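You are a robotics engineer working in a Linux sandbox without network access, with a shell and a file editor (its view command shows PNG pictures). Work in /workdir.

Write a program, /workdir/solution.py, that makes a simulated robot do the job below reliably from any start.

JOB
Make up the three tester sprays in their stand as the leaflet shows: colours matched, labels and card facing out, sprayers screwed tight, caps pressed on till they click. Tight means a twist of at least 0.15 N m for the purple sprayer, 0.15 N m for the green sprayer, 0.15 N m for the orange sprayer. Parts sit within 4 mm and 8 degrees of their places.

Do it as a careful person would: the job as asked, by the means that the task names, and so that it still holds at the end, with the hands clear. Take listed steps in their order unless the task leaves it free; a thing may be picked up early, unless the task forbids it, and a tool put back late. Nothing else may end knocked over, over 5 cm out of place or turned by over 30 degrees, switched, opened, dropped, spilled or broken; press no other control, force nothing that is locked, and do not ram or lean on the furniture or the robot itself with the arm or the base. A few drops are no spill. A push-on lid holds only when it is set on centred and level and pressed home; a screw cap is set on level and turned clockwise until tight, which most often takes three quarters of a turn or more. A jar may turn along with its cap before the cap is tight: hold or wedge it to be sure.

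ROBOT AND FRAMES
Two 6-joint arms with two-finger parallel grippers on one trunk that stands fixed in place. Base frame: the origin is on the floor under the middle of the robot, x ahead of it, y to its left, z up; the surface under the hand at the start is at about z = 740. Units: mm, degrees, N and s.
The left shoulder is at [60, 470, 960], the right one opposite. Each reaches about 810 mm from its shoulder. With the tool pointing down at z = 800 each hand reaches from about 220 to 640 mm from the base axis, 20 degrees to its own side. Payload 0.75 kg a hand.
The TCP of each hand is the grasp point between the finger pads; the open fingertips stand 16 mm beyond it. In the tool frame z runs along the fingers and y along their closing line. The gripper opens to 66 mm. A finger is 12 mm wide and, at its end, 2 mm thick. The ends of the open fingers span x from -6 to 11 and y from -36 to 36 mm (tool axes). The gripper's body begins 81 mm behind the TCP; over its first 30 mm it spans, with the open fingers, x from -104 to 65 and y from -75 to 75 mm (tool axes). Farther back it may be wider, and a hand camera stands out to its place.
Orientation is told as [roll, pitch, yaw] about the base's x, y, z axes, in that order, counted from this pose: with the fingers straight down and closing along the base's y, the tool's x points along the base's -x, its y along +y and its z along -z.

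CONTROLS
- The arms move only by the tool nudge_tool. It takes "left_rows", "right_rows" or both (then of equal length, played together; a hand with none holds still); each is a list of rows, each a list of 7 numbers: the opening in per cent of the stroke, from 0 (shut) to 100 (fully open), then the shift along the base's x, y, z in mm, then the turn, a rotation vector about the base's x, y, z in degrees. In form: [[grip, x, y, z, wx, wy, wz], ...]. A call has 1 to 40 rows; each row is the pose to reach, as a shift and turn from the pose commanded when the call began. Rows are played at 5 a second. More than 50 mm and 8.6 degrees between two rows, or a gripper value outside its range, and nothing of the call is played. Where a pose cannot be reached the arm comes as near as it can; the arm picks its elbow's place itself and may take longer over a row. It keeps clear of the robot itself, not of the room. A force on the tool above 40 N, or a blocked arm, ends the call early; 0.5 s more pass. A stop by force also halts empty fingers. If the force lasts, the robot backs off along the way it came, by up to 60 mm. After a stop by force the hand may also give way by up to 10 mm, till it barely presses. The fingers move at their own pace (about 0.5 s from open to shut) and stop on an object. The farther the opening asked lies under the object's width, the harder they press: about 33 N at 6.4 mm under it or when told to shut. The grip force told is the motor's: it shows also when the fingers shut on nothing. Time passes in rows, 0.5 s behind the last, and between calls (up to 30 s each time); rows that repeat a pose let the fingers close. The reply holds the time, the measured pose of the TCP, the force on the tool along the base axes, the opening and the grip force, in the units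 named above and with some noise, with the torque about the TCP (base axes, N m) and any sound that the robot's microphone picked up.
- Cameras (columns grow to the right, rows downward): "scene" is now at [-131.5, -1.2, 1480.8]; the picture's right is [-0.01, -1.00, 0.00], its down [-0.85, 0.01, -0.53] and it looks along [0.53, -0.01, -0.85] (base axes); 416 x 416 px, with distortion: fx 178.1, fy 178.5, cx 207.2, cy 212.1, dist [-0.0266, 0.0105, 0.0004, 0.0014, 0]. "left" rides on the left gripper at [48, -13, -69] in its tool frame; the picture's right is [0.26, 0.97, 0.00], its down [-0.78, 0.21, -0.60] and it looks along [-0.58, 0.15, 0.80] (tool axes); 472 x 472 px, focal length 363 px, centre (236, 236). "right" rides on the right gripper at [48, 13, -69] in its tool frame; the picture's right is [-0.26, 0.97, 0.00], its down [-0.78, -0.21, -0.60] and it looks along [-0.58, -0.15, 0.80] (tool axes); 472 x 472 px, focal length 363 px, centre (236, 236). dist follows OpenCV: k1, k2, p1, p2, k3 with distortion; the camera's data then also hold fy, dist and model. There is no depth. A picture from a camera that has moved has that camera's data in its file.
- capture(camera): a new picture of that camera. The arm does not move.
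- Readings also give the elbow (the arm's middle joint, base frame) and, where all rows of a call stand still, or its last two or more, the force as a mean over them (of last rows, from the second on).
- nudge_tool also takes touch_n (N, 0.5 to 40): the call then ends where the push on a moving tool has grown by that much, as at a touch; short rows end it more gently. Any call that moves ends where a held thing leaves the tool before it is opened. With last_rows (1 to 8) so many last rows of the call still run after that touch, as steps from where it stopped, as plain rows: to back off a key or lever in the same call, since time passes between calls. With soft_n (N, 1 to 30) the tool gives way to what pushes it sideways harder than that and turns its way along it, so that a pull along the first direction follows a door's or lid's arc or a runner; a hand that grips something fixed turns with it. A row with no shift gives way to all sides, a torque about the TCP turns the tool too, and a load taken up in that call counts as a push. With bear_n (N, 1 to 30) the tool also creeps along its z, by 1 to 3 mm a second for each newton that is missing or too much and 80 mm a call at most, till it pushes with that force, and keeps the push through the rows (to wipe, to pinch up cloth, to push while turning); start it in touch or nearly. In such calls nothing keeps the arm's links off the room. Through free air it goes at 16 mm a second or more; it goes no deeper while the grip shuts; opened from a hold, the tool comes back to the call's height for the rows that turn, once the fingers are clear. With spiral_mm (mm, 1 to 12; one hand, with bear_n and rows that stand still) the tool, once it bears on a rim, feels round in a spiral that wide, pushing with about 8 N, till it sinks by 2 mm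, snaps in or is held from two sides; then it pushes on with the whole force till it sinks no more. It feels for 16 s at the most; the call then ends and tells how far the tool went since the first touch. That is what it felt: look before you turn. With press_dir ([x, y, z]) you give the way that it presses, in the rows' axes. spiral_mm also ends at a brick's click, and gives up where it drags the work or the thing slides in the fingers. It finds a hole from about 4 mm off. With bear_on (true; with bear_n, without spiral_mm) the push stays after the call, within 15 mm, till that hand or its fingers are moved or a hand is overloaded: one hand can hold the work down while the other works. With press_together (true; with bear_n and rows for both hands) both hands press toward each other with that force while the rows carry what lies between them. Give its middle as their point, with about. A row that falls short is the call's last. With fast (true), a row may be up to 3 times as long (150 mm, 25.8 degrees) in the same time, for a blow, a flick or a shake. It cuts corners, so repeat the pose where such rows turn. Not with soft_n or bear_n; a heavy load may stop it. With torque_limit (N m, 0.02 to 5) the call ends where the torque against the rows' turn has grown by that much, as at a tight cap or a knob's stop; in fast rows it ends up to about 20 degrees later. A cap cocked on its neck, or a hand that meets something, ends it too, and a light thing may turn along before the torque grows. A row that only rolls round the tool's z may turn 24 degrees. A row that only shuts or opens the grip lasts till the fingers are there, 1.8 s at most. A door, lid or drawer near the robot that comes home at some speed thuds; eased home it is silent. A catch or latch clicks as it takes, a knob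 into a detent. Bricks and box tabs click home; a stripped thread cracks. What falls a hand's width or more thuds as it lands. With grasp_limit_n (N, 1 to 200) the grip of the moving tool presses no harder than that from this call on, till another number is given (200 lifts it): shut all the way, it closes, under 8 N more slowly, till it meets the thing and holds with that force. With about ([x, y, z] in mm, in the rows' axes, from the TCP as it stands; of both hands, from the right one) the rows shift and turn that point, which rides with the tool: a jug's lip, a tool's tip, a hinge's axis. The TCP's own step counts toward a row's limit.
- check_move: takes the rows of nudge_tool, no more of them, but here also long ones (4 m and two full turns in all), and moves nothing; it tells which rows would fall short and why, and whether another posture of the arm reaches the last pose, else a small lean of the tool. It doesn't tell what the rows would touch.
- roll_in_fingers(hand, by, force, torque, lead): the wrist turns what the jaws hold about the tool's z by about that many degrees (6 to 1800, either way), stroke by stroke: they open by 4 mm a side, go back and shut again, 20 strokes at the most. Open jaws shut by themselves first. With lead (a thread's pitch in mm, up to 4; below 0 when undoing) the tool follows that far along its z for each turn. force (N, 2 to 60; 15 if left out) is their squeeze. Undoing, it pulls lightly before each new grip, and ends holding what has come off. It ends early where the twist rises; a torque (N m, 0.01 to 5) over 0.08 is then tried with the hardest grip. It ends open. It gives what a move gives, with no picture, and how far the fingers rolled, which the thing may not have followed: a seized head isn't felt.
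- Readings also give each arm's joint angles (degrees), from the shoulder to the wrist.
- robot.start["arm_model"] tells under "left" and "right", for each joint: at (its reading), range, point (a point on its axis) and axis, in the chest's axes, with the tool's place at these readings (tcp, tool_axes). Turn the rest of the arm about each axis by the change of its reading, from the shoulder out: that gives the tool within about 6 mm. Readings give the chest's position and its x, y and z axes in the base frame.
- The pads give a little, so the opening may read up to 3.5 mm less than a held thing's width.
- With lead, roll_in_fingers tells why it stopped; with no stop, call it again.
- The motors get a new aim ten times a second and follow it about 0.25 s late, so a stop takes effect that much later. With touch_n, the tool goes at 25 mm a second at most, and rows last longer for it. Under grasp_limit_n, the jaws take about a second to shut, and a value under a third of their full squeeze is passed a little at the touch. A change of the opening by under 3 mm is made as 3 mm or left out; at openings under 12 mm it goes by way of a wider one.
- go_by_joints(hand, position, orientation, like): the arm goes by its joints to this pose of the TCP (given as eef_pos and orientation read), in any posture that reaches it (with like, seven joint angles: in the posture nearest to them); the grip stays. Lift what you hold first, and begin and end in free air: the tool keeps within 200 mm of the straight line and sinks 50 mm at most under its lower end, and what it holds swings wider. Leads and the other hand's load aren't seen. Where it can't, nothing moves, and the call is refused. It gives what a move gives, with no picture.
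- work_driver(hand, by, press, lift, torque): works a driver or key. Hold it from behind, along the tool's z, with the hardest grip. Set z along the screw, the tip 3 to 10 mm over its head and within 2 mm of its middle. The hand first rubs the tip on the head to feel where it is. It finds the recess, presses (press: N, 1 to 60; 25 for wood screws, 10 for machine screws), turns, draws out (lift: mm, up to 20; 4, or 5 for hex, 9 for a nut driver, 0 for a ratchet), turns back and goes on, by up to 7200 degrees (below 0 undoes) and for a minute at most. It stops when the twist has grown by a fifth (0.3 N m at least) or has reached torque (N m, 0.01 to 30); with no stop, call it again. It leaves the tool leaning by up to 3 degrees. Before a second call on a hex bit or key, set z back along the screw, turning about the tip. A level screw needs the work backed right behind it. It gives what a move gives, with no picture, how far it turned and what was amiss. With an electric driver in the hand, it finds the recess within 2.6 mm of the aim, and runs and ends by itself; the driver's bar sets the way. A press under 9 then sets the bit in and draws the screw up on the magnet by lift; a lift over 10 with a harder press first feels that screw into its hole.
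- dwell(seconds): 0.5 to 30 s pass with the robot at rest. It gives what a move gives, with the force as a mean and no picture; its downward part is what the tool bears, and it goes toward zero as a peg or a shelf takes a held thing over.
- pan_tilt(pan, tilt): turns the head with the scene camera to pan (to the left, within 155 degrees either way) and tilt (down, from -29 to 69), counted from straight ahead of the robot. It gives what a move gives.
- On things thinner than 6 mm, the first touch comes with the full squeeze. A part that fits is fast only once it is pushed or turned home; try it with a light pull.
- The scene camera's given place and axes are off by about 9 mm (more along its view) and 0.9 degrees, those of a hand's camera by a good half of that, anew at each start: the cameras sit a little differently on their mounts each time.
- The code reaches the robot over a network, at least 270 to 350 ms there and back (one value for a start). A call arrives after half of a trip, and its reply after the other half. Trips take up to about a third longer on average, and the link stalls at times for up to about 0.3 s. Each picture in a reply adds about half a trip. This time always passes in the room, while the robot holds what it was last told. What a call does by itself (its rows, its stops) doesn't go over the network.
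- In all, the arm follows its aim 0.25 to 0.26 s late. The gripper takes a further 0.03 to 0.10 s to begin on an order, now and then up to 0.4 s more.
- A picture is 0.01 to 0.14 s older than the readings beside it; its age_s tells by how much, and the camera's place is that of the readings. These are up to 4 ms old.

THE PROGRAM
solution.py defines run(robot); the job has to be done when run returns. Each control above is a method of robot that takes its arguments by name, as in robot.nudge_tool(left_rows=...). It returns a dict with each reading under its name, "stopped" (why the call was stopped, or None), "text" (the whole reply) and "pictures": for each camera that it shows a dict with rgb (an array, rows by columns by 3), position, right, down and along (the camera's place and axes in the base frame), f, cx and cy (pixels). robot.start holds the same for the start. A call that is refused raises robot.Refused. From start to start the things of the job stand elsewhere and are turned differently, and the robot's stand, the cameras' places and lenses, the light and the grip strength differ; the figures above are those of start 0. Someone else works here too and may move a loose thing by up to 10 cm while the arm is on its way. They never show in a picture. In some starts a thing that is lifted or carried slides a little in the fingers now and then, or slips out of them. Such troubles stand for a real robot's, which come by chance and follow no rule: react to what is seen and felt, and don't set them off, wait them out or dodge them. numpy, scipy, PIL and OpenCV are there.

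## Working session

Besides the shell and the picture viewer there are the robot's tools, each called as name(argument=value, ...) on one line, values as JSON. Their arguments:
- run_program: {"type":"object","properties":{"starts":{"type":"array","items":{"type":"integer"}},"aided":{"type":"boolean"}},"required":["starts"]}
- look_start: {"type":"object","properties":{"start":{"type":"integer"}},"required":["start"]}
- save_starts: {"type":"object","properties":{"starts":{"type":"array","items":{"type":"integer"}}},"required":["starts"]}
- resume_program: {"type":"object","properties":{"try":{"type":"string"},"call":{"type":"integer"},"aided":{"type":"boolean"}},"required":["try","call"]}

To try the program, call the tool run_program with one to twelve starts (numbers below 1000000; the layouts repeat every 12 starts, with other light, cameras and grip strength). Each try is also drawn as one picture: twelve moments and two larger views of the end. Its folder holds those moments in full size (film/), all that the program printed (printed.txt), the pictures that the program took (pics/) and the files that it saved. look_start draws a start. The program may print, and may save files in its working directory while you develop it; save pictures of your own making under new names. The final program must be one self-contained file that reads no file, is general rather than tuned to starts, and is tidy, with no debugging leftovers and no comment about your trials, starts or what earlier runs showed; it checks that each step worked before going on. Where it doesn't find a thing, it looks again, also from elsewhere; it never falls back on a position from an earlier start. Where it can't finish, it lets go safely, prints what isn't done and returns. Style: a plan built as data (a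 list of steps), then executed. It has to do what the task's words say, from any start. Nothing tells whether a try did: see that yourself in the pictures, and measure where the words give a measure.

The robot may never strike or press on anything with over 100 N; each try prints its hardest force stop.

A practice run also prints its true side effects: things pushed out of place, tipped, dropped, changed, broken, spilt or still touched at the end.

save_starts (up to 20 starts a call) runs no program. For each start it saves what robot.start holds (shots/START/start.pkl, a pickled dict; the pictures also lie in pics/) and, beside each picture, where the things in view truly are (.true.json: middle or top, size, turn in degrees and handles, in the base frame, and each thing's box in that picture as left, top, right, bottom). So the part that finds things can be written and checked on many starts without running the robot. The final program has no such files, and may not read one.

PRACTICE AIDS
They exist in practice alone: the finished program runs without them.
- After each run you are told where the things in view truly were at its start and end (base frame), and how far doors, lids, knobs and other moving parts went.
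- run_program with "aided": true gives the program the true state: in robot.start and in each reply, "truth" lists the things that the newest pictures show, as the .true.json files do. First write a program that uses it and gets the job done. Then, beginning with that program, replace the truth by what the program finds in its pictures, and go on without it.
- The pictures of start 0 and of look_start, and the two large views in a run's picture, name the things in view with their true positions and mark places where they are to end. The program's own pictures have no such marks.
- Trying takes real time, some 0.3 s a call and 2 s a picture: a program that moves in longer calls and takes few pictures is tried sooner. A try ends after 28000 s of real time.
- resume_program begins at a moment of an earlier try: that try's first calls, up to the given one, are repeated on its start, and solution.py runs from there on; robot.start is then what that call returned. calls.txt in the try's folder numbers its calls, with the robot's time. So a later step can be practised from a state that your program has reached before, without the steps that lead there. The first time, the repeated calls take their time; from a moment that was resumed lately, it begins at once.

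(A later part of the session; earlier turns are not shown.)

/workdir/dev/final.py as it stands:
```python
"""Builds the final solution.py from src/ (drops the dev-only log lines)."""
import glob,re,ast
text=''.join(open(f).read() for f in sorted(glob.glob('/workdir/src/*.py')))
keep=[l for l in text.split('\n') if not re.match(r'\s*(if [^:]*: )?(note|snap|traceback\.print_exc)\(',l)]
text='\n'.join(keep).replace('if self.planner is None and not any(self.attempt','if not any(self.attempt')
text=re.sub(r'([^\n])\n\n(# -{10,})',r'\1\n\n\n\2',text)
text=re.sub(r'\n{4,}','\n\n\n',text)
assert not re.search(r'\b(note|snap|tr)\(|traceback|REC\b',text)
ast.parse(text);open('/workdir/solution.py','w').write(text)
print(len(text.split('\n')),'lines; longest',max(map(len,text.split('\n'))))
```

```bash
cd /workdir && diff -rq src bak/src_034; python3 dev/final.py && cp solution.py bak/final_035.py && diff bak/final_027.py solution.py; python3 -m pyflakes solution.py 2>&1 | head; grep -n "truth\|open(" solution.py | head; free -m; ps aux --sort=-%mem | head -5
```

```text
2481 lines; longest 130
55c55
<     return Rotation.from_rotvec(vector, degrees=True).as_matrix()
---
>     return Rotation.from_rotvec(np.reshape(vector, (-1, 3)), degrees=True).as_matrix().reshape(*np.shape(vector), 3)
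1109c1109,1133
< def find_bottles(views, bodies, places):
---
> def perched_bottles(views, stand, bodies, cell=6):
>     """Poses at which the views may show a bottle that has fallen onto the stand, light against the dark."""
>     grid = np.moveaxis(np.mgrid[-72:73:cell, -150:151:cell, 6:115:cell], 0, -1)
>     cells = carry(stand.T, grid.reshape(-1, 3))
>     light, dark = np.zeros((2, len(cells)))
>     for view in views:
>         pixels, shown = view.project(cells), view.shows(cells, bodies)
>         pale = view.pick((view.channels[GREY] > 1080) | (view.tints != GREY), pixels)
>         light += shown & pale & (view.pick(view.bare([stand], 0), pixels) == 0)
>         dark += shown & ~pale
>     worth = ((light - 3 * dark) / (light + 3 * dark + 1)).reshape(grid.shape[:3])
>     peak = np.unravel_index(ndimage.gaussian_filter(worth, 12 / cell, mode="constant").argmax(), worth.shape)
>     rng, inside = np.random.default_rng(0), np.mgrid[-18:19:6, -18:19:6, -32:33:8].reshape(3, -1).T
>     poses = pose(grid[peak], rot(rng.normal(0, 120, (3, 200, 3))))
>     for spread in 0.8 ** np.arange(14):
>         indices = (carry(poses, inside) - grid[0, 0, 0]) / cell
>         scores = ndimage.map_coordinates(worth, np.moveaxis(indices, -1, 0), order=1).mean(-1)
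>         best = poses[np.arange(len(poses)), scores.argmax(1)]
>         steps = spread * rng.normal(0, (6, 6, 6, 15, 15, 15), (len(best), 60, 6)) * (np.arange(60) > 0)[:, None]
>         poses = best[:, None] @ pose(steps[..., :3], rot(steps[..., 3:]))
>     return [stand.T @ T @ pose(R=rx(flip) @ rz(roll)) @ pose(-35 * UP)
>             for T in best[scores.max(1) > 0.4] for flip in (0, 180) for roll in (0, 30, 60)]
> 
> 
> def find_bottles(views, bodies, places, spread=(3, 3, 0.7, 0.3, 0.3, 15)):
1113c1137
<     scores = [fit(bottle, views, bodies, (3, 3, 0.7, 0.3, 0.3, 15), WIDE[1:]) for bottle in bottles]
---
>     scores = [fit(bottle, views, bodies, spread, WIDE[1:]) for bottle in bottles]
1845,1846c1869,1871
<             places = standing_bottles(views) + lying_bottles(views, self.bodies)
<             guesses = [bottle for score, bottle in find_bottles(views, self.bodies, places)
---
>             found = find_bottles(views, self.bodies, standing_bottles(views) + lying_bottles(views, self.bodies))
>             found += find_bottles(views, self.bodies, perched_bottles(views, self.stand, self.bodies), ANYHOW)
>             guesses = [bottle for score, bottle in sorted(found, key=lambda pair: -pair[0])
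2032c2057
<         """Opens the fingers and draws them back."""
---
>         """Opens the fingers and takes them away."""
2034a2060,2062
>         self.draw_back(arm)
> 
>     def draw_back(self, arm):
2202a2231,2246
>     def clings(self, sprayer, view):
>         """Whether the view shows the sprayer leaning toward one of the open fingers."""
>         across, seat = unit(view.tool[:3, 1] * [1, 1, 0]), pose([*sprayer.p[:2], self.home(sprayer)[2, 3] + 1.5])
>         ways = [sprayer.at(nudged(seat, lean * np.r_[1.4 * across, np.cross(UP, across)])) for lean in (0, -4, 4)]
>         scores = [fit(way, [view], self.besides(sprayer), (2, 2, 2, 1, 1, 1), (20, *WIDE)) for way in ways]
>         return np.argmax(scores) > 0
> 
>     def open_on_collar(self, sprayer, arm):
>         """Opens the fingers. A collar that clings to one of them comes free when they shut gently and open again."""
>         arm.jaws(44)
>         for _ in range(3):
>             if not self.clings(sprayer, self.look(arm)):
>                 return
>             arm.jaws(0, 12)
>             arm.jaws(44)
> 
2219a2264
>             self.open_on_collar(sprayer, arm)
2221c2266
<                 self.let_go(sprayer, arm)
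---
>                 self.draw_back(arm)
2223d2267
<             arm.jaws(44)
python3.13: No module named pyflakes
               total        used        free      shared  buff/cache   available
Mem:            3984         403        3552          13         284        3581
Swap:              0           0           0
USER       PID %CPU %MEM    VSZ   RSS TTY      STAT START   TIME COMMAND
root         1  0.7  0.3  67632 15276 ?        S<Ll Dec27   9:05 /process_api --firecracker-init --addr 0.0.0.0:2024 --max-ws-buffer-size 32768 --block-local-connections --log-vsock-port 5002 --control-vsock-port 5001 --listen-vsock-port 2024 --tcp-readiness-only --auth-required
agent    15003  0.0  0.1   7112  4232 ?        R    11:13   0:00 ps aux --sort=-%mem
agent      445  0.0  0.0   6032  3492 ?        Ss   Dec27   0:01 bash /dev/fd/3
```

```bash
cd /workdir && sed -n 1,50p solution.py && grep -n "#" solution.py | grep -v "# ---" | head -80 && tail -150 solution.py
```

```text
"""Makes up the three tester sprays in their stand.

Units are mm and degrees, in the base frame. Poses are 4 x 4 matrices.
"""
import collections
import contextlib
import copy
import functools
import itertools

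import cv2
import numpy as np
from scipy import ndimage
from scipy.linalg import block_diag
from scipy.spatial import ConvexHull
from scipy.spatial.transform import Rotation

TABLE = 740.0
HANDS = ("left", "right")
COLOURS = ("purple", "green", "orange")
UP = np.array([0.0, 0.0, 1.0])


class Trouble(Exception):
    """A step did not work out."""


# ---------------------------------------------------------------- geometry

def turn_about(axis, angle):
    """Rotation matrices about base axis 0, 1 or 2, one for each angle."""
    angle = np.radians(angle)
    i, j = (axis + 1) % 3, (axis + 2) % 3
    R = np.zeros(np.shape(angle) + (3, 3))
    R[..., axis, axis] = 1
    R[..., i, i] = R[..., j, j] = np.cos(angle)
    R[..., j, i] = np.sin(angle)
    R[..., i, j] = -R[..., j, i]
    return R


def rx(angle):
    return turn_about(0, angle)


def ry(angle):
    return turn_about(1, angle)


def rz(angle):
124:BENT = 30.0    # the least elbow angle at which the arm follows its aim well
174:GREY, RED = 3, 4    # picture channels after those of the three colours
183:        self.blocks = np.zeros((0, 7))    # middle, half sizes, radius of the upright corners
184:        self.edges = np.zeros((0, 7))     # point, direction, channel
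185:        self.limbs = []                   # x, y, radius, lower z, upper z, channel
836:WIDE = (12, 8, 5, 3, 2, 2)    # pixels that successive rounds of a fit search
1198:OPEN, FULL = 66.0, 200    # the widest opening, and the grip limit that allows the full squeeze
1229:    COMPLIANCE = np.array([0.3, 0.3, 0.3, 1.0, 1.0, 2.0])    # degrees for each N m
1355:PAD = np.array([3.2, 0, 15.4])    # the middle between the fingertips, in the tool frame
1357:NEAR, FAR = (165, 215, 280), (280, 340)    # distances of the camera for a close look and for a wide one
1402:    SECTIONS = {    # height on the part, width there, reaches of the fingertips past that place, cost
1434:TOPMOST = {"bottle": 90, "cartridge": 42, "sprayer": 22, "cap": 23}    # the highest place for a grip
1435:Leg = collections.namedtuple("Leg", "cost hand first last width place")    # first, last: the grasp at both ends
1912:# A part's final height, how far above that it first rests, how far it may drop there, and the squeeze for it in N.
1914:Gate = collections.namedtuple("Gate", "kind mouth play")    # what the part enters, how far above its final height
1921:TIGHT = 0.2    # N m beyond the wrist's own friction
2293:# Each step is done for all parts of its kind. One with no outcome only prepares, and may fail.
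2308:PATIENCE = 5000    # seconds after which a failed step is no longer repeated
                return self.get(kind, colour)
            if kind == "bottle" and self.get(kind) is not None:
                self.identify(self.get(kind))
            else:
                self.search(kind, colour)
        raise Trouble(f"the {Body(kind, colour, pose())} cannot be made out")

    def identify(self, bottle):
        """Looks for the bottle's label on each face; where none shows, moves it into the open."""
        for face in sorted(np.r_[bottle.T[:3, :2].T, -bottle.T[:3, :2].T], key=lambda face: -face[0]):
            if read_label(self.looks(bottle, 1, face), bottle, self.bodies):
                return
        self.hop(bottle, None)

    def hop(self, part, goal, depth=0):
        """Moves the part to the goal, or to a rest on the way there; or else moves what hinders that."""
        leg = self.planner.route(part, goal)
        if leg.cost < np.inf:
            self.take(part, leg)
            if self.can_put(leg.place, leg.place @ leg.last):
                self.put(leg.place, leg.place @ leg.last, leg.place is goal)
            else:
                self.set_aside()
            return
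        ends = np.array([part.middle] + ([] if goal is None else [goal[:3, 3]]))
        others = sorted((b for b in self.loose() if b is not part and b.kind != "card"),
                        key=lambda b: norm(b.middle - ends).min())
        for count in range(1, min(len(others), 3) + 1) if depth < 2 else ():
            if self.planner.without(others[:count]).route(part, goal).cost < np.inf:
                self.hop(others[count - 1], None, depth + 1)
                return
        leg = self.planner.last_resort(part) if part.kind in TOPMOST else leg
        if leg.cost == np.inf:
            self.doubted.add(part)
            raise Trouble(f"there is no way to move the {part}")
        self.take(part, leg)
        self.set_aside()

    def make_room(self, kind, colour):
        """Moves a part into the open if it lies in the stand, or would be hard to reach once that is filled."""
        filling = [Body(k, c, pose()) for k in ("bottle", "sprayer") for c in range(3)]
        filling = [body.at(self.home(body)) for body in filling]
        for _ in range(3):
            part = self.find(kind, colour)
            earlier = [b for b in self.bodies if b.kind in list(FITTINGS)[:list(FITTINGS).index(kind)]]
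            later = self.planner.without(earlier).beside(filling).grasp_costs(part, part.T, [part]).min()
            unfilled = self.planner.without(earlier).grasp_costs(part, part.T, [part]).min()
            room = self.planner.without(self.bodies).beside(filling).room(shifted(part.T, 10 * UP), part_balls(part))
            if room > 6 and later <= min(unfilled + 4, 10):
                return
            self.hop(part, None)

    def place(self, kind, colour):
        for _ in range(7):
            part = self.find(kind, colour)
            if not self.at_home(self.holder(part)):
                raise Trouble(f"what is to hold the {part} is not in its place")
            if self.at_home(part):
                self.seated.add(part)
                return part
            self.hop(part, self.goal(part))
        raise Trouble(f"the {part} does not get to its place")

    def screw(self, kind, colour):
        if colour in self.mounted:
            self.gauge(self.mounted[colour])
        else:
            self.mounted[colour] = self.place(kind, colour)
        sprayer = self.mounted[colour]
        try:
            if angle(sprayer.axis, UP) > 4:
                self.straighten(sprayer)
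            self.tighten(sprayer)
        finally:
            self.doubted.discard(sprayer)
        if not self.gauge(sprayer):
            raise Trouble(f"the {sprayer} is not upright and screwed down")

    def click(self, kind, colour):
        cap = self.place(kind, colour)
        self.press(cap)
        if self.snaps() <= len(self.clicked):
            raise Trouble(f"the {cap} did not click")
        self.clicked.add(colour)
        self.doubted.discard(cap)

    def inspect(self, kind, colour):
        part = self.place(kind, colour) if kind == "card" else self.find(kind, colour)
        score = self.refit(part, self.looks(part, 2, -self.stand.T[:3, 0]), (2, 2, 2, 2, 2, 4), 0.5)
        if score < 0.3 or not sits_at(part, self.home(part)):
            self.doubted.add(part)
            raise Trouble(f"the {part} is not in its place")

    def recover(self):
        """Puts down what is held, and takes both arms out of the way."""
        busy = [arm for arm in self.arms.values() if self.planner is not None and not arm.parked]
        for arm in busy:
            self.planner.mishaps.append(arm.T)
        for way in (self.set_aside, self.set_aside, self.set_aside, self.set_down):
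            with contextlib.suppress(*self.troubles):
                if self.hold is not None:
                    way()
        for arm in busy:
            with contextlib.suppress(*self.troubles):
                if not arm.parked:
                    self.let_go(None, arm)
        for arm in self.arms.values():
            with contextlib.suppress(*self.troubles):
                if self.planner is not None:
                    self.park(arm)
                arm.reset(PARKED)
                arm.jaws(OPEN)

    def attempt(self, action, *arguments):
        """Tries an action once, and tells whether it worked."""
        try:
            getattr(self, action)(*arguments)
            return True
        except self.troubles as trouble:
            print(f"Setback: {trouble}.")
            self.recover()
            return False

    def carry_out(self, step, colours):
        """Does a step for the parts of these colours, and returns those for which it has not worked."""
        for _ in range(ATTEMPTS if step.outcome else 2):
            colours = [colour for colour in colours if not self.attempt(step.action, step.kind, colour)]
            if max(arm.clock for arm in self.arms.values()) > PATIENCE:
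                break
        return colours

    def work(self, plan):
        """Carries out the plan up to the first step that cannot be done, and returns what is not done."""
        if not any(self.attempt("survey") for _ in range(3)):
            return ["the bench could not be made out"]
        undone = []
        for step in plan:
            colours = [None] if step.kind == "card" else [0, 1, 2]
            if not undone:
                colours = self.carry_out(step, colours)
            if step.outcome:
                undone += [f"the {Body(step.kind, colour, pose())} is not {step.outcome}" for colour in colours]
        for arm in self.arms.values():
            self.attempt("park", arm)
        return undone


def run(robot):
    undone = Job(robot).work(PLAN)
    print("Not done: " + "; ".join(undone) + "." if undone else "The three testers are made up.")
```

run_program(starts=[168,169,170,171,172,173,174,175,176,177,178,179], aided=false)

```text
start 168: the program ran to its end; ended at 1982 s after 1058 calls; force stops 0; side effects: none; picture: runs/035_start168/film.png
truly, at the start (base frame, mm): lavender tester bottle middle [491.0, 128.0, 786.0], turned -134.0 degrees; purple scent cartridge middle [634.0, -178.0, 762.0], turned -17.0 degrees; lime tester bottle middle [613.0, 231.0, 786.0], turned 11.0 degrees; green scent cartridge middle [434.0, -248.0, 762.0], turned 145.0 degrees; sandal tester bottle middle [399.0, 222.0, 786.0], turned 84.0 degrees; orange scent cartridge middle [649.0, 50.0, 762.0], turned -148.0 degrees; tester card middle [449.0, -60.0, 772.0], turned -90.0 degrees; purple sprayer middle [381.0, -147.0, 756.0], turned -90.0 degrees; purple spray cap middle [428.0, 46.0, 752.0], turned -85.0 degrees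; green sprayer middle [506.0, -419.0, 756.0], turned 109.0 degrees; green spray cap middle [332.0, 37.0, 752.0], turned 60.0 degrees; orange sprayer middle [481.0, -164.0, 756.0], turned -145.0 degrees; orange spray cap middle [311.0, -34.0, 752.0], turned -178.0 degrees; trial floor cleaner bottle middle [465.0, 360.0, 813.0], turned -55.0 degrees
truly, at the end (base frame, mm): lavender tester bottle middle [551.0, 14.0, 792.0], turned -92.0 degrees; lime tester bottle middle [551.0, -59.0, 792.0], turned -92.0 degrees; sandal tester bottle middle [550.0, -135.0, 792.0], turned -93.0 degrees; tester card middle [600.0, -59.0, 852.0], turned -90.0 degrees; purple sprayer middle [551.0, 14.0, 819.0], turned 2.0 degrees; purple spray cap middle [551.0, 14.0, 863.0], turned -40.0 degrees; green sprayer middle [551.0, -59.0, 819.0], turned -6.0 degrees; green spray cap middle [551.0, -59.0, 863.0], turned 39.0 degrees; orange sprayer middle [550.0, -135.0, 819.0], turned 1.0 degrees; orange spray cap middle [550.0, -135.0, 863.0], turned 161.0 degrees; trial floor cleaner bottle middle [465.0, 360.0, 813.0], turned -55.0 degrees; trial toilet cleaner price card middle [452.0, 492.0, 770.0], turned -90.0 degrees; trial floor cleaner price card middle [452.0, 584.0, 770.0], turned -90.0 degrees; trial bathroom cleaner bottle middle [545.0, 360.0, 813.0], turned 80.0 degrees; trial bathroom cleaner price card middle [452.0, 676.0, 770.0], turned -90.0 degrees; trial toilet cleaner bottle middle [630.0, 356.0, 815.0], turned -115.0 degrees
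The three testers are made up.

start 169: the program ran to its end; ended at 2222 s after 1155 calls; force stops 0; side effects: none; picture: runs/035_start169/film.png
truly, at the start (base frame, mm): lavender tester bottle middle [610.0, 178.0, 786.0], turned -99.0 degrees; purple scent cartridge middle [389.0, 5.0, 762.0], turned 111.0 degrees; lime tester bottle middle [452.0, 224.0, 786.0], turned -125.0 degrees; green scent cartridge middle [332.0, -119.0, 762.0], turned -30.0 degrees; sandal tester bottle middle [529.0, 141.0, 786.0], turned -134.0 degrees; orange scent cartridge middle [611.0, -398.0, 762.0], turned 72.0 degrees; tester card middle [449.0, -60.0, 772.0], turned -90.0 degrees; purple sprayer middle [641.0, -269.0, 756.0], turned 26.0 degrees; purple spray cap middle [455.0, -150.0, 752.0], turned 111.0 degrees; green sprayer middle [498.0, -386.0, 756.0], turned 143.0 degrees; green spray cap middle [685.0, 229.0, 752.0], turned -114.0 degrees; orange sprayer middle [564.0, -76.0, 783.0], turned 83.0 degrees; orange spray cap middle [444.0, -204.0, 752.0], turned -27.0 degrees; trial floor cleaner bottle middle [465.0, 360.0, 813.0], turned -55.0 degrees; trial bathroom cleaner bottle middle [545.0, 360.0, 813.0], turned 80.0 degrees; trial toilet cleaner bottle middle [630.0, 356.0, 815.0], turned -115.0 degrees
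truly, at the end (base frame, mm): lavender tester bottle middle [550.0, 15.0, 792.0], turned -93.0 degrees; lime tester bottle middle [550.0, -60.0, 792.0], turned -92.0 degrees; sandal tester bottle middle [550.0, -135.0, 792.0], turned -92.0 degrees; tester card middle [601.0, -59.0, 852.0], turned -90.0 degrees; purple sprayer middle [550.0, 15.0, 819.0], turned -18.0 degrees; purple spray cap middle [550.0, 15.0, 863.0], turned 67.0 degrees; green sprayer middle [550.0, -60.0, 819.0], turned 3.0 degrees; green spray cap middle [550.0, -60.0, 863.0], turned -153.0 degrees; orange sprayer middle [550.0, -135.0, 819.0], turned 28.0 degrees; orange spray cap middle [550.0, -135.0, 863.0], turned 9.0 degrees; trial floor cleaner bottle middle [465.0, 360.0, 813.0], turned -55.0 degrees; trial toilet cleaner price card middle [452.0, 492.0, 770.0], turned -90.0 degrees; trial floor cleaner price card middle [452.0, 584.0, 770.0], turned -90.0 degrees; trial bathroom cleaner bottle middle [545.0, 360.0, 813.0], turned 80.0 degrees; trial bathroom cleaner price card middle [452.0, 676.0, 770.0], turned -90.0 degrees; trial toilet cleaner bottle middle [630.0, 356.0, 815.0], turned -115.0 degrees
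The three testers are made up.

start 170: the program ran to its end; ended at 2206 s after 1204 calls; force stops 0; side effects: none; picture: runs/035_start170/film.png
truly, at the start (base frame, mm): lavender tester bottle middle [520.0, 157.0, 786.0], turned 71.0 degrees; purple scent cartridge middle [404.0, -148.0, 762.0], turned 154.0 degrees; lime tester bottle middle [604.0, 134.0, 786.0], turned 86.0 degrees; green scent cartridge middle [656.0, -155.0, 762.0], turned 81.0 degrees; sandal tester bottle middle [417.0, 142.0, 786.0], turned 108.0 degrees; orange scent cartridge middle [509.0, -390.0, 762.0], turned -168.0 degrees; tester card middle [449.0, -60.0, 772.0], turned -90.0 degrees; purple sprayer middle [478.0, -201.0, 756.0], turned 147.0 degrees; purple spray cap middle [360.0, -40.0, 752.0], turned 103.0 degrees; green sprayer middle [674.0, -352.0, 756.0], turned -125.0 degrees; green spray cap middle [493.0, 57.0, 752.0], turned 172.0 degrees; orange sprayer middle [359.0, -95.0, 756.0], turned 179.0 degrees; orange spray cap middle [372.0, 45.0, 752.0], turned -164.0 degrees; trial floor cleaner bottle middle [465.0, 360.0, 813.0], turned -55.0 degrees
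truly, at the end (base frame, mm): lavender tester bottle middle [551.0, 14.0, 792.0], turned -91.0 degrees; lime tester bottle middle [550.0, -61.0, 792.0], turned -90.0 degrees; sandal tester bottle middle [550.0, -135.0, 792.0], turned -92.0 degrees; tester card middle [601.0, -59.0, 852.0], turned -90.0 degrees; purple sprayer middle [551.0, 14.0, 819.0], turned 5.0 degrees; purple spray cap middle [551.0, 14.0, 863.0], turned 87.0 degrees; green sprayer middle [550.0, -61.0, 819.0], turned -18.0 degrees; green spray cap middle [550.0, -61.0, 863.0], turned 172.0 degrees; orange sprayer middle [550.0, -135.0, 819.0], turned -22.0 degrees; orange spray cap middle [550.0, -135.0, 863.0], turned 163.0 degrees; trial floor cleaner bottle middle [465.0, 360.0, 813.0], turned -55.0 degrees; trial toilet cleaner price card middle [452.0, 492.0, 770.0], turned -90.0 degrees; trial floor cleaner price card middle [452.0, 584.0, 770.0], turned -90.0 degrees; trial bathroom cleaner bottle middle [545.0, 360.0, 813.0], turned 80.0 degrees; trial bathroom cleaner price card middle [452.0, 676.0, 770.0], turned -90.0 degrees; trial toilet cleaner bottle middle [630.0, 356.0, 815.0], turned -115.0 degrees
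Setback: the fingers do not get to the green sprayer.
The three testers are made up.

start 171: the program ran to its end; ended at 2133 s after 1096 calls; force stops 0; side effects: none; picture: runs/035_start171/film.png
truly, at the start (base frame, mm): lavender tester bottle middle [304.0, -175.0, 786.0], turned -141.0 degrees; purple scent cartridge middle [488.0, 48.0, 762.0], turned -64.0 degrees; lime tester bottle middle [603.0, 7.0, 786.0], turned 102.0 degrees; green scent cartridge middle [620.0, -270.0, 762.0], turned -64.0 degrees; sandal tester bottle middle [326.0, -46.0, 786.0], turned 67.0 degrees; orange scent cartridge middle [301.0, -273.0, 762.0], turned -111.0 degrees; tester card middle [399.0, -110.0, 772.0], turned -90.0 degrees; purple sprayer middle [416.0, -231.0, 756.0], turned -16.0 degrees; purple spray cap middle [579.0, 101.0, 752.0], turned 89.0 degrees; green sprayer middle [666.0, -175.0, 776.0], turned 136.0 degrees; green spray cap middle [405.0, 25.0, 752.0], turned 118.0 degrees; orange spray cap middle [395.0, 112.0, 752.0], turned 129.0 degrees; trial floor cleaner bottle middle [415.0, 310.0, 813.0], turned -55.0 degrees; trial bathroom cleaner bottle middle [495.0, 310.0, 813.0], turned 80.0 degrees; trial toilet cleaner bottle middle [580.0, 306.0, 815.0], turned -115.0 degrees
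truly, at the end (base frame, mm): lavender tester bottle middle [500.0, -35.0, 792.0], turned -92.0 degrees; lime tester bottle middle [500.0, -110.0, 792.0], turned -91.0 degrees; sandal tester bottle middle [500.0, -185.0, 792.0], turned -92.0 degrees; tester card middle [551.0, -109.0, 852.0], turned -90.0 degrees; purple sprayer middle [500.0, -35.0, 819.0], turned -46.0 degrees; purple spray cap middle [500.0, -35.0, 863.0], turned 28.0 degrees; green sprayer middle [500.0, -110.0, 819.0], turned 57.0 degrees; green spray cap middle [500.0, -110.0, 863.0], turned 114.0 degrees; orange sprayer middle [500.0, -185.0, 819.0], turned 35.0 degrees; orange spray cap middle [500.0, -185.0, 863.0], turned 144.0 degrees; trial toilet cleaner price card middle [402.0, 442.0, 770.0], turned -90.0 degrees; trial floor cleaner price card middle [402.0, 534.0, 770.0], turned -90.0 degrees; trial floor cleaner bottle middle [415.0, 310.0, 813.0], turned -55.0 degrees; trial bathroom cleaner price card middle [402.0, 626.0, 770.0], turned -90.0 degrees; trial bathroom cleaner bottle middle [495.0, 310.0, 813.0], turned 80.0 degrees; trial disinfectant price card middle [404.0, 718.0, 770.0], turned -90.0 degrees
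Setback: the left arm cannot reach there.
The three testers are made up.

start 172: the program ran to its end; ended at 2754 s after 1385 calls; force stops 0; side effects: none; picture: runs/035_start172/film.png
truly, at the start (base frame, mm): lavender tester bottle middle [473.0, 133.0, 786.0], turned -168.0 degrees; purple scent cartridge middle [319.0, -49.0, 762.0], turned -128.0 degrees; lime tester bottle middle [694.0, 226.0, 786.0], turned -108.0 degrees; green scent cartridge middle [600.0, -316.0, 762.0], turned 22.0 degrees; sandal tester bottle middle [581.0, 72.0, 786.0], turned 106.0 degrees; orange scent cartridge middle [572.0, -197.0, 749.0], turned -97.0 degrees; tester card middle [399.0, -60.0, 772.0], turned -90.0 degrees; purple sprayer middle [399.0, -155.0, 756.0], turned -2.0 degrees; purple spray cap middle [326.0, 43.0, 752.0], turned -103.0 degrees; green sprayer middle [518.0, -206.0, 760.0], turned -37.0 degrees; green spray cap middle [461.0, 225.0, 752.0], turned 156.0 degrees; orange sprayer middle [484.0, -22.0, 781.0], turned 90.0 degrees; orange spray cap middle [514.0, 243.0, 752.0], turned 163.0 degrees; trial floor cleaner bottle middle [415.0, 360.0, 813.0], turned -55.0 degrees; trial bathroom cleaner bottle middle [495.0, 360.0, 813.0], turned 80.0 degrees
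truly, at the end (base frame, mm): lavender tester bottle middle [500.0, 15.0, 792.0], turned -92.0 degrees; lime tester bottle middle [501.0, -60.0, 792.0], turned -92.0 degrees; sandal tester bottle middle [501.0, -135.0, 792.0], turned -91.0 degrees; tester card middle [551.0, -59.0, 852.0], turned -90.0 degrees; purple sprayer middle [500.0, 15.0, 819.0], turned -30.0 degrees; purple spray cap middle [500.0, 15.0, 863.0], turned -30.0 degrees; green sprayer middle [501.0, -60.0, 819.0], turned 62.0 degrees; green spray cap middle [501.0, -60.0, 863.0], turned 54.0 degrees; orange sprayer middle [501.0, -135.0, 819.0], turned -172.0 degrees; orange spray cap middle [501.0, -135.0, 863.0], turned 86.0 degrees; trial floor cleaner bottle middle [415.0, 360.0, 813.0], turned -55.0 degrees; trial toilet cleaner price card middle [402.0, 492.0, 770.0], turned -90.0 degrees; trial floor cleaner price card middle [402.0, 584.0, 770.0], turned -90.0 degrees; trial bathroom cleaner bottle middle [495.0, 360.0, 813.0], turned 80.0 degrees; trial bathroom cleaner price card middle [402.0, 676.0, 770.0], turned -90.0 degrees; trial toilet cleaner bottle middle [580.0, 356.0, 815.0], turned -115.0 degrees
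Setback: the left arm stopped in row 5 (left hand): the held thing left the tool; the commanded pose is now the measured one.
Setback: the right arm stopped in row 11 (right hand): the held thing left the tool; the commanded pose is now the measured one.
Setback: the left arm stopped in row 4 (left hand): the held thing left the tool; the commanded pose is now the measured one.
The three testers are made up.

start 173: the program ran to its end; ended at 2171 s after 1186 calls; force stops 0; side effects: none; picture: runs/035_start173/film.png
truly, at the start (base frame, mm): lavender tester bottle middle [360.0, -48.0, 786.0], turned 97.0 degrees; purple scent cartridge middle [450.0, -151.0, 762.0], turned 91.0 degrees; lime tester bottle middle [683.0, 261.0, 786.0], turned -129.0 degrees; green scent cartridge middle [580.0, -204.0, 749.0], turned 166.0 degrees; sandal tester bottle middle [512.0, 101.0, 786.0], turned -86.0 degrees; orange scent cartridge middle [612.0, 92.0, 762.0], turned -60.0 degrees; tester card middle [449.0, -60.0, 772.0], turned -90.0 degrees; purple sprayer middle [354.0, -219.0, 756.0], turned 32.0 degrees; purple spray cap middle [545.0, 186.0, 752.0], turned 142.0 degrees; green sprayer middle [586.0, -352.0, 793.0], turned 170.0 degrees; green spray cap middle [482.0, 229.0, 752.0], turned 112.0 degrees; orange sprayer middle [381.0, -333.0, 756.0], turned -56.0 degrees; orange spray cap middle [459.0, 128.0, 752.0], turned -179.0 degrees; trial floor cleaner bottle middle [465.0, 360.0, 813.0], turned -55.0 degrees
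truly, at the end (base frame, mm): lavender tester bottle middle [550.0, 15.0, 792.0], turned -92.0 degrees; lime tester bottle middle [551.0, -60.0, 792.0], turned -92.0 degrees; sandal tester bottle middle [550.0, -135.0, 792.0], turned -92.0 degrees; tester card middle [601.0, -59.0, 852.0], turned -90.0 degrees; purple sprayer middle [550.0, 15.0, 819.0], turned -7.0 degrees; purple spray cap middle [550.0, 15.0, 863.0], turned 100.0 degrees; green sprayer middle [551.0, -60.0, 819.0], turned 1.0 degrees; green spray cap middle [551.0, -60.0, 863.0], turned 60.0 degrees; orange sprayer middle [550.0, -135.0, 819.0], turned 41.0 degrees; orange spray cap middle [550.0, -135.0, 863.0], turned 119.0 degrees; trial floor cleaner bottle middle [465.0, 360.0, 813.0], turned -55.0 degrees; trial toilet cleaner price card middle [452.0, 492.0, 770.0], turned -90.0 degrees; trial floor cleaner price card middle [452.0, 584.0, 770.0], turned -90.0 degrees; trial bathroom cleaner bottle middle [545.0, 360.0, 813.0], turned 80.0 degrees; trial bathroom cleaner price card middle [452.0, 676.0, 770.0], turned -90.0 degrees; trial toilet cleaner bottle middle [630.0, 356.0, 815.0], turned -115.0 degrees
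Setback: the fingers do not get to the orange sprayer.
The three testers are made up.

start 174: the program ran to its end; ended at 2131 s after 1133 calls; force stops 0; side effects: none; picture: runs/035_start174/film.png
truly, at the start (base frame, mm): lavender tester bottle middle [381.0, 191.0, 786.0], turned 25.0 degrees; purple scent cartridge middle [585.0, -221.0, 762.0], turned 88.0 degrees; lime tester bottle middle [762.0, 279.0, 786.0], turned 96.0 degrees; green scent cartridge middle [498.0, -126.0, 762.0], turned 38.0 degrees; sandal tester bottle middle [530.0, 173.0, 786.0], turned -146.0 degrees; orange scent cartridge middle [416.0, -163.0, 762.0], turned 42.0 degrees; tester card middle [449.0, -60.0, 772.0], turned -90.0 degrees; purple sprayer middle [650.0, -117.0, 756.0], turned -90.0 degrees; purple spray cap middle [424.0, 72.0, 752.0], turned 37.0 degrees; green sprayer middle [408.0, -320.0, 756.0], turned -102.0 degrees; green spray cap middle [353.0, -99.0, 752.0], turned -156.0 degrees; orange sprayer middle [348.0, -41.0, 756.0], turned -8.0 degrees; orange spray cap middle [478.0, 258.0, 752.0], turned 7.0 degrees; trial floor cleaner bottle middle [465.0, 360.0, 813.0], turned -55.0 degrees; trial bathroom cleaner bottle middle [545.0, 360.0, 813.0], turned 80.0 degrees
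truly, at the end (base frame, mm): lavender tester bottle middle [550.0, 16.0, 792.0], turned -91.0 degrees; lime tester bottle middle [550.0, -60.0, 792.0], turned -93.0 degrees; sandal tester bottle middle [550.0, -135.0, 792.0], turned -93.0 degrees; tester card middle [601.0, -59.0, 852.0], turned -90.0 degrees; purple sprayer middle [550.0, 16.0, 819.0], turned -20.0 degrees; purple spray cap middle [550.0, 16.0, 863.0], turned -3.0 degrees; green sprayer middle [550.0, -60.0, 819.0], turned -13.0 degrees; green spray cap middle [550.0, -60.0, 863.0], turned -104.0 degrees; orange sprayer middle [550.0, -135.0, 819.0], turned 51.0 degrees; orange spray cap middle [550.0, -135.0, 863.0], turned 45.0 degrees; trial floor cleaner bottle middle [465.0, 360.0, 813.0], turned -55.0 degrees; trial toilet cleaner price card middle [452.0, 492.0, 770.0], turned -90.0 degrees; trial floor cleaner price card middle [452.0, 584.0, 770.0], turned -90.0 degrees; trial bathroom cleaner bottle middle [545.0, 360.0, 813.0], turned 80.0 degrees; trial bathroom cleaner price card middle [452.0, 676.0, 770.0], turned -90.0 degrees; trial toilet cleaner bottle middle [630.0, 356.0, 815.0], turned -115.0 degrees
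The three testers are made up.

start 175: the program ran to its end; ended at 2213 s after 1139 calls; force stops 0; side effects: none; picture: runs/035_start175/film.png
truly, at the start (base frame, mm): lavender tester bottle middle [369.0, 46.0, 786.0], turned -32.0 degrees; purple scent cartridge middle [394.0, -193.0, 762.0], turned 143.0 degrees; lime tester bottle middle [639.0, -10.0, 786.0], turned 17.0 degrees; green scent cartridge middle [476.0, -400.0, 762.0], turned -148.0 degrees; sandal tester bottle middle [528.0, 124.0, 786.0], turned -5.0 degrees; orange scent cartridge middle [659.0, -439.0, 762.0], turned -54.0 degrees; tester card middle [449.0, -60.0, 772.0], turned -90.0 degrees; purple sprayer middle [391.0, -367.0, 756.0], turned 91.0 degrees; purple spray cap middle [508.0, 260.0, 752.0], turned 11.0 degrees; green sprayer middle [306.0, -221.0, 756.0], turned -42.0 degrees; green spray cap middle [498.0, -157.0, 752.0], turned 163.0 degrees; orange sprayer middle [442.0, -302.0, 756.0], turned -78.0 degrees; orange spray cap middle [658.0, 222.0, 752.0], turned 68.0 degrees; trial floor cleaner bottle middle [465.0, 360.0, 813.0], turned -55.0 degrees
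truly, at the end (base frame, mm): lavender tester bottle middle [551.0, 14.0, 792.0], turned -90.0 degrees; lime tester bottle middle [550.0, -59.0, 792.0], turned -91.0 degrees; sandal tester bottle middle [550.0, -135.0, 792.0], turned -93.0 degrees; tester card middle [600.0, -59.0, 852.0], turned -90.0 degrees; purple sprayer middle [551.0, 14.0, 819.0], turned 86.0 degrees; purple spray cap middle [551.0, 14.0, 863.0], turned -62.0 degrees; green sprayer middle [550.0, -59.0, 819.0], turned 1.0 degrees; green spray cap middle [550.0, -59.0, 863.0], turned -132.0 degrees; orange sprayer middle [550.0, -135.0, 819.0], turned 16.0 degrees; orange spray cap middle [550.0, -135.0, 863.0], turned -29.0 degrees; trial floor cleaner bottle middle [465.0, 360.0, 813.0], turned -55.0 degrees; trial toilet cleaner price card middle [452.0, 492.0, 770.0], turned -90.0 degrees; trial floor cleaner price card middle [452.0, 584.0, 770.0], turned -90.0 degrees; trial bathroom cleaner bottle middle [545.0, 360.0, 813.0], turned 80.0 degrees; trial bathroom cleaner price card middle [452.0, 676.0, 770.0], turned -90.0 degrees; trial toilet cleaner bottle middle [630.0, 356.0, 815.0], turned -115.0 degrees
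Setback: the purple sprayer is not as it was.
The three testers are made up.

start 176: the program ran to its end; ended at 2171 s after 1115 calls; force stops 0; side effects: none; picture: runs/035_start176/film.png
truly, at the start (base frame, mm): lavender tester bottle middle [444.0, 36.0, 786.0], turned 50.0 degrees; purple scent cartridge middle [595.0, -115.0, 762.0], turned 96.0 degrees; lime tester bottle middle [677.0, 45.0, 786.0], turned -15.0 degrees; green scent cartridge middle [386.0, -333.0, 762.0], turned 26.0 degrees; sandal tester bottle middle [562.0, 97.0, 786.0], turned -100.0 degrees; orange scent cartridge middle [444.0, -255.0, 762.0], turned 127.0 degrees; tester card middle [399.0, -210.0, 772.0], turned -90.0 degrees; purple sprayer middle [590.0, -373.0, 756.0], turned -13.0 degrees; purple spray cap middle [278.0, -222.0, 752.0], turned -167.0 degrees; green sprayer middle [582.0, -330.0, 756.0], turned -18.0 degrees; green spray cap middle [359.0, -104.0, 752.0], turned 67.0 degrees; orange sprayer middle [478.0, -351.0, 756.0], turned -28.0 degrees; orange spray cap middle [291.0, -150.0, 752.0], turned 0.0 degrees; trial floor cleaner bottle middle [415.0, 210.0, 813.0], turned -55.0 degrees; trial bathroom cleaner bottle middle [495.0, 210.0, 813.0], turned 80.0 degrees; trial toilet cleaner bottle middle [580.0, 206.0, 815.0], turned -115.0 degrees
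truly, at the end (base frame, mm): lavender tester bottle middle [500.0, -135.0, 792.0], turned -93.0 degrees; lime tester bottle middle [499.0, -209.0, 792.0], turned -90.0 degrees; sandal tester bottle middle [499.0, -285.0, 792.0], turned -91.0 degrees; tester card middle [551.0, -210.0, 852.0], turned -90.0 degrees; purple sprayer middle [500.0, -135.0, 819.0], turned -48.0 degrees; purple spray cap middle [500.0, -135.0, 863.0], turned -171.0 degrees; green sprayer middle [499.0, -209.0, 819.0], turned -34.0 degrees; green spray cap middle [499.0, -209.0, 863.0], turned 46.0 degrees; orange sprayer middle [499.0, -285.0, 819.0], turned 31.0 degrees; orange spray cap middle [499.0, -285.0, 863.0], turned -30.0 degrees; trial floor cleaner price card middle [402.0, 434.0, 770.0], turned -90.0 degrees; trial bathroom cleaner price card middle [402.0, 526.0, 770.0], turned -90.0 degrees; trial toilet cleaner price card middle [402.0, 342.0, 770.0], turned -90.0 degrees; trial disinfectant price card middle [404.0, 618.0, 770.0], turned -90.0 degrees; trial floor cleaner bottle middle [415.0, 210.0, 813.0], turned -55.0 degrees; trial bathroom cleaner bottle middle [495.0, 210.0, 813.0], turned 80.0 degrees
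The three testers are made up.

start 177: the program ran to its end; ended at 2033 s after 1076 calls; force stops 0; side effects: none; picture: runs/035_start177/film.png
truly, at the start (base frame, mm): lavender tester bottle middle [321.0, 213.0, 786.0], turned 33.0 degrees; purple scent cartridge middle [526.0, -186.0, 749.0], turned 96.0 degrees; lime tester bottle middle [624.0, 130.0, 786.0], turned 51.0 degrees; green scent cartridge middle [489.0, -122.0, 762.0], turned -174.0 degrees; sandal tester bottle middle [347.0, 45.0, 786.0], turned 126.0 degrees; orange scent cartridge middle [401.0, -280.0, 762.0], turned 113.0 degrees; tester card middle [449.0, -60.0, 772.0], turned -90.0 degrees; purple sprayer middle [642.0, -176.0, 756.0], turned -68.0 degrees; purple spray cap middle [518.0, 187.0, 752.0], turned -179.0 degrees; green sprayer middle [408.0, -145.0, 756.0], turned 67.0 degrees; green spray cap middle [511.0, 132.0, 752.0], turned -11.0 degrees; orange sprayer middle [677.0, -332.0, 756.0], turned -147.0 degrees; orange spray cap middle [448.0, 52.0, 752.0], turned -131.0 degrees; trial floor cleaner bottle middle [465.0, 360.0, 813.0], turned -55.0 degrees; trial bathroom cleaner bottle middle [545.0, 360.0, 813.0], turned 80.0 degrees; trial toilet cleaner bottle middle [630.0, 356.0, 815.0], turned -115.0 degrees
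truly, at the end (base frame, mm): lavender tester bottle middle [551.0, 16.0, 792.0], turned -90.0 degrees; lime tester bottle middle [550.0, -60.0, 792.0], turned -93.0 degrees; sandal tester bottle middle [551.0, -135.0, 792.0], turned -91.0 degrees; tester card middle [601.0, -59.0, 852.0], turned -90.0 degrees; purple sprayer middle [551.0, 16.0, 819.0], turned -40.0 degrees; purple spray cap middle [551.0, 16.0, 863.0], turned -136.0 degrees; green sprayer middle [550.0, -60.0, 819.0], turned -21.0 degrees; green spray cap middle [550.0, -60.0, 863.0], turned -42.0 degrees; orange sprayer middle [551.0, -135.0, 819.0], turned -27.0 degrees; orange spray cap middle [551.0, -135.0, 863.0], turned -161.0 degrees; trial floor cleaner bottle middle [465.0, 360.0, 813.0], turned -55.0 degrees; trial toilet cleaner price card middle [452.0, 492.0, 770.0], turned -90.0 degrees; trial floor cleaner price card middle [452.0, 584.0, 770.0], turned -90.0 degrees; trial bathroom cleaner bottle middle [545.0, 360.0, 813.0], turned 80.0 degrees; trial bathroom cleaner price card middle [452.0, 676.0, 770.0], turned -90.0 degrees; trial toilet cleaner bottle middle [630.0, 356.0, 815.0], turned -115.0 degrees
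The three testers are made up.

start 178: the program ran to its end; ended at 1950 s after 1001 calls; force stops 0; side effects: none; picture: runs/035_start178/film.png
truly, at the start (base frame, mm): lavender tester bottle middle [517.0, 216.0, 786.0], turned -34.0 degrees; purple scent cartridge middle [588.0, -397.0, 762.0], turned -92.0 degrees; lime tester bottle middle [506.0, 123.0, 786.0], turned 4.0 degrees; green scent cartridge middle [426.0, -418.0, 762.0], turned 90.0 degrees; sandal tester bottle middle [327.0, 126.0, 786.0], turned -37.0 degrees; orange scent cartridge middle [476.0, -374.0, 762.0], turned -113.0 degrees; tester card middle [399.0, -60.0, 772.0], turned -90.0 degrees; purple sprayer middle [486.0, -194.0, 756.0], turned 175.0 degrees; purple spray cap middle [439.0, -114.0, 752.0], turned 145.0 degrees; green sprayer middle [391.0, -268.0, 756.0], turned -79.0 degrees; green spray cap middle [342.0, 16.0, 752.0], turned -104.0 degrees; orange sprayer middle [304.0, -180.0, 756.0], turned -178.0 degrees; orange spray cap middle [391.0, 211.0, 752.0], turned -177.0 degrees; trial floor cleaner bottle middle [415.0, 360.0, 813.0], turned -55.0 degrees; trial bathroom cleaner bottle middle [495.0, 360.0, 813.0], turned 80.0 degrees; trial toilet cleaner bottle middle [580.0, 356.0, 815.0], turned -115.0 degrees
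truly, at the end (base frame, mm): lavender tester bottle middle [501.0, 14.0, 792.0], turned -91.0 degrees; lime tester bottle middle [500.0, -60.0, 792.0], turned -90.0 degrees; sandal tester bottle middle [500.0, -135.0, 792.0], turned -90.0 degrees; tester card middle [551.0, -59.0, 852.0], turned -90.0 degrees; purple sprayer middle [501.0, 14.0, 819.0], turned 24.0 degrees; purple spray cap middle [501.0, 14.0, 863.0], turned -146.0 degrees; green sprayer middle [500.0, -60.0, 819.0], turned -37.0 degrees; green spray cap middle [500.0, -60.0, 863.0], turned -111.0 degrees; orange sprayer middle [500.0, -135.0, 819.0], turned -7.0 degrees; orange spray cap middle [500.0, -135.0, 863.0], turned 84.0 degrees; trial floor cleaner bottle middle [415.0, 360.0, 813.0], turned -55.0 degrees; trial toilet cleaner price card middle [402.0, 492.0, 770.0], turned -90.0 degrees; trial floor cleaner price card middle [402.0, 584.0, 770.0], turned -90.0 degrees; trial bathroom cleaner bottle middle [495.0, 360.0, 813.0], turned 80.0 degrees; trial bathroom cleaner price card middle [402.0, 676.0, 770.0], turned -90.0 degrees; trial toilet cleaner bottle middle [580.0, 356.0, 815.0], turned -115.0 degrees
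The three testers are made up.

start 179: the program ran to its end; ended at 1970 s after 1082 calls; force stops 0; side effects: none; picture: runs/035_start179/film.png
truly, at the start (base frame, mm): lavender tester bottle middle [501.0, 169.0, 786.0], turned -169.0 degrees; purple scent cartridge middle [613.0, -364.0, 762.0], turned 170.0 degrees; lime tester bottle middle [544.0, 102.0, 786.0], turned -78.0 degrees; green scent cartridge middle [368.0, -270.0, 762.0], turned -115.0 degrees; sandal tester bottle middle [362.0, 68.0, 786.0], turned -142.0 degrees; orange scent cartridge middle [608.0, -169.0, 762.0], turned 3.0 degrees; tester card middle [399.0, -160.0, 772.0], turned -90.0 degrees; purple sprayer middle [482.0, -547.0, 756.0], turned 0.0 degrees; purple spray cap middle [553.0, 3.0, 752.0], turned -148.0 degrees; green sprayer middle [515.0, -316.0, 759.0], turned -112.0 degrees; green spray cap middle [608.0, -115.0, 752.0], turned -55.0 degrees; orange sprayer middle [280.0, -175.0, 756.0], turned 78.0 degrees; orange spray cap middle [612.0, 142.0, 752.0], turned -108.0 degrees; trial floor cleaner bottle middle [415.0, 260.0, 813.0], turned -55.0 degrees; trial bathroom cleaner bottle middle [495.0, 260.0, 813.0], turned 80.0 degrees; trial toilet cleaner bottle middle [580.0, 256.0, 815.0], turned -115.0 degrees
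truly, at the end (base frame, mm): lavender tester bottle middle [500.0, -85.0, 792.0], turned -92.0 degrees; lime tester bottle middle [500.0, -160.0, 792.0], turned -93.0 degrees; sandal tester bottle middle [500.0, -235.0, 792.0], turned -93.0 degrees; tester card middle [551.0, -159.0, 852.0], turned -90.0 degrees; purple sprayer middle [500.0, -85.0, 819.0], turned -12.0 degrees; purple spray cap middle [500.0, -85.0, 863.0], turned -140.0 degrees; green sprayer middle [500.0, -160.0, 819.0], turned -103.0 degrees; green spray cap middle [500.0, -160.0, 863.0], turned 59.0 degrees; orange sprayer middle [500.0, -235.0, 819.0], turned -26.0 degrees; orange spray cap middle [500.0, -235.0, 863.0], turned -171.0 degrees; trial floor cleaner price card middle [402.0, 484.0, 770.0], turned -90.0 degrees; trial toilet cleaner price card middle [402.0, 392.0, 770.0], turned -90.0 degrees; trial bathroom cleaner price card middle [402.0, 576.0, 770.0], turned -90.0 degrees; trial floor cleaner bottle middle [415.0, 260.0, 813.0], turned -55.0 degrees; trial disinfectant price card middle [404.0, 668.0, 770.0], turned -90.0 degrees; trial bathroom cleaner bottle middle [495.0, 260.0, 813.0], turned 80.0 degrees
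The three testers are made up.
```

```bash
cd /workdir && cat dev/ends.py && ls runs/035_start168 runs/035_start168/film && python3 dev/ends.py 035 2 && ls -la m.png; cmp solution.py bak/final_035.py && echo same
```

```text
import sys,glob,os,json,numpy as np
from PIL import Image,ImageDraw
run=sys.argv[1];back=int(sys.argv[2]) if len(sys.argv)>2 else 2
ds=sorted(glob.glob(f'/workdir/runs/{run}_start*'));S=330
M=Image.new('RGB',(4*S,S*((len(ds)+3)//4)))
for i,d in enumerate(ds):
    fs=sorted(glob.glob(d+'/pics/*.png'),key=lambda f:int(os.path.basename(f).split('_')[0]));f=fs[-back]
    j=json.load(open(f[:-4]+'.json'));up=np.array([0,0,1.]);a=np.degrees(np.arctan2(np.dot(j['right'],up),-np.dot(j['down'],up)))
    im=Image.open(f).convert('RGB').rotate(a,Image.BICUBIC).resize((S,S));ImageDraw.Draw(im).text((3,3),d.split('start')[1],fill='yellow');M.paste(im,(i%4*S,i//4*S))
M.save('/workdir/m.png')
runs/035_start168:
calls.txt
film
film.png
pics
printed.txt
solution.py

runs/035_start168/film:
00_0s.png
01_53s.png
02_111s.png
03_191s.png
04_296s.png
05_456s.png
06_708s.png
07_927s.png
08_1152s.png
09_1354s.png
10_1665s.png
11_1982s.png
-rw-r--r-- 1 agent agent 1833551 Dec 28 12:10 m.png
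same
```

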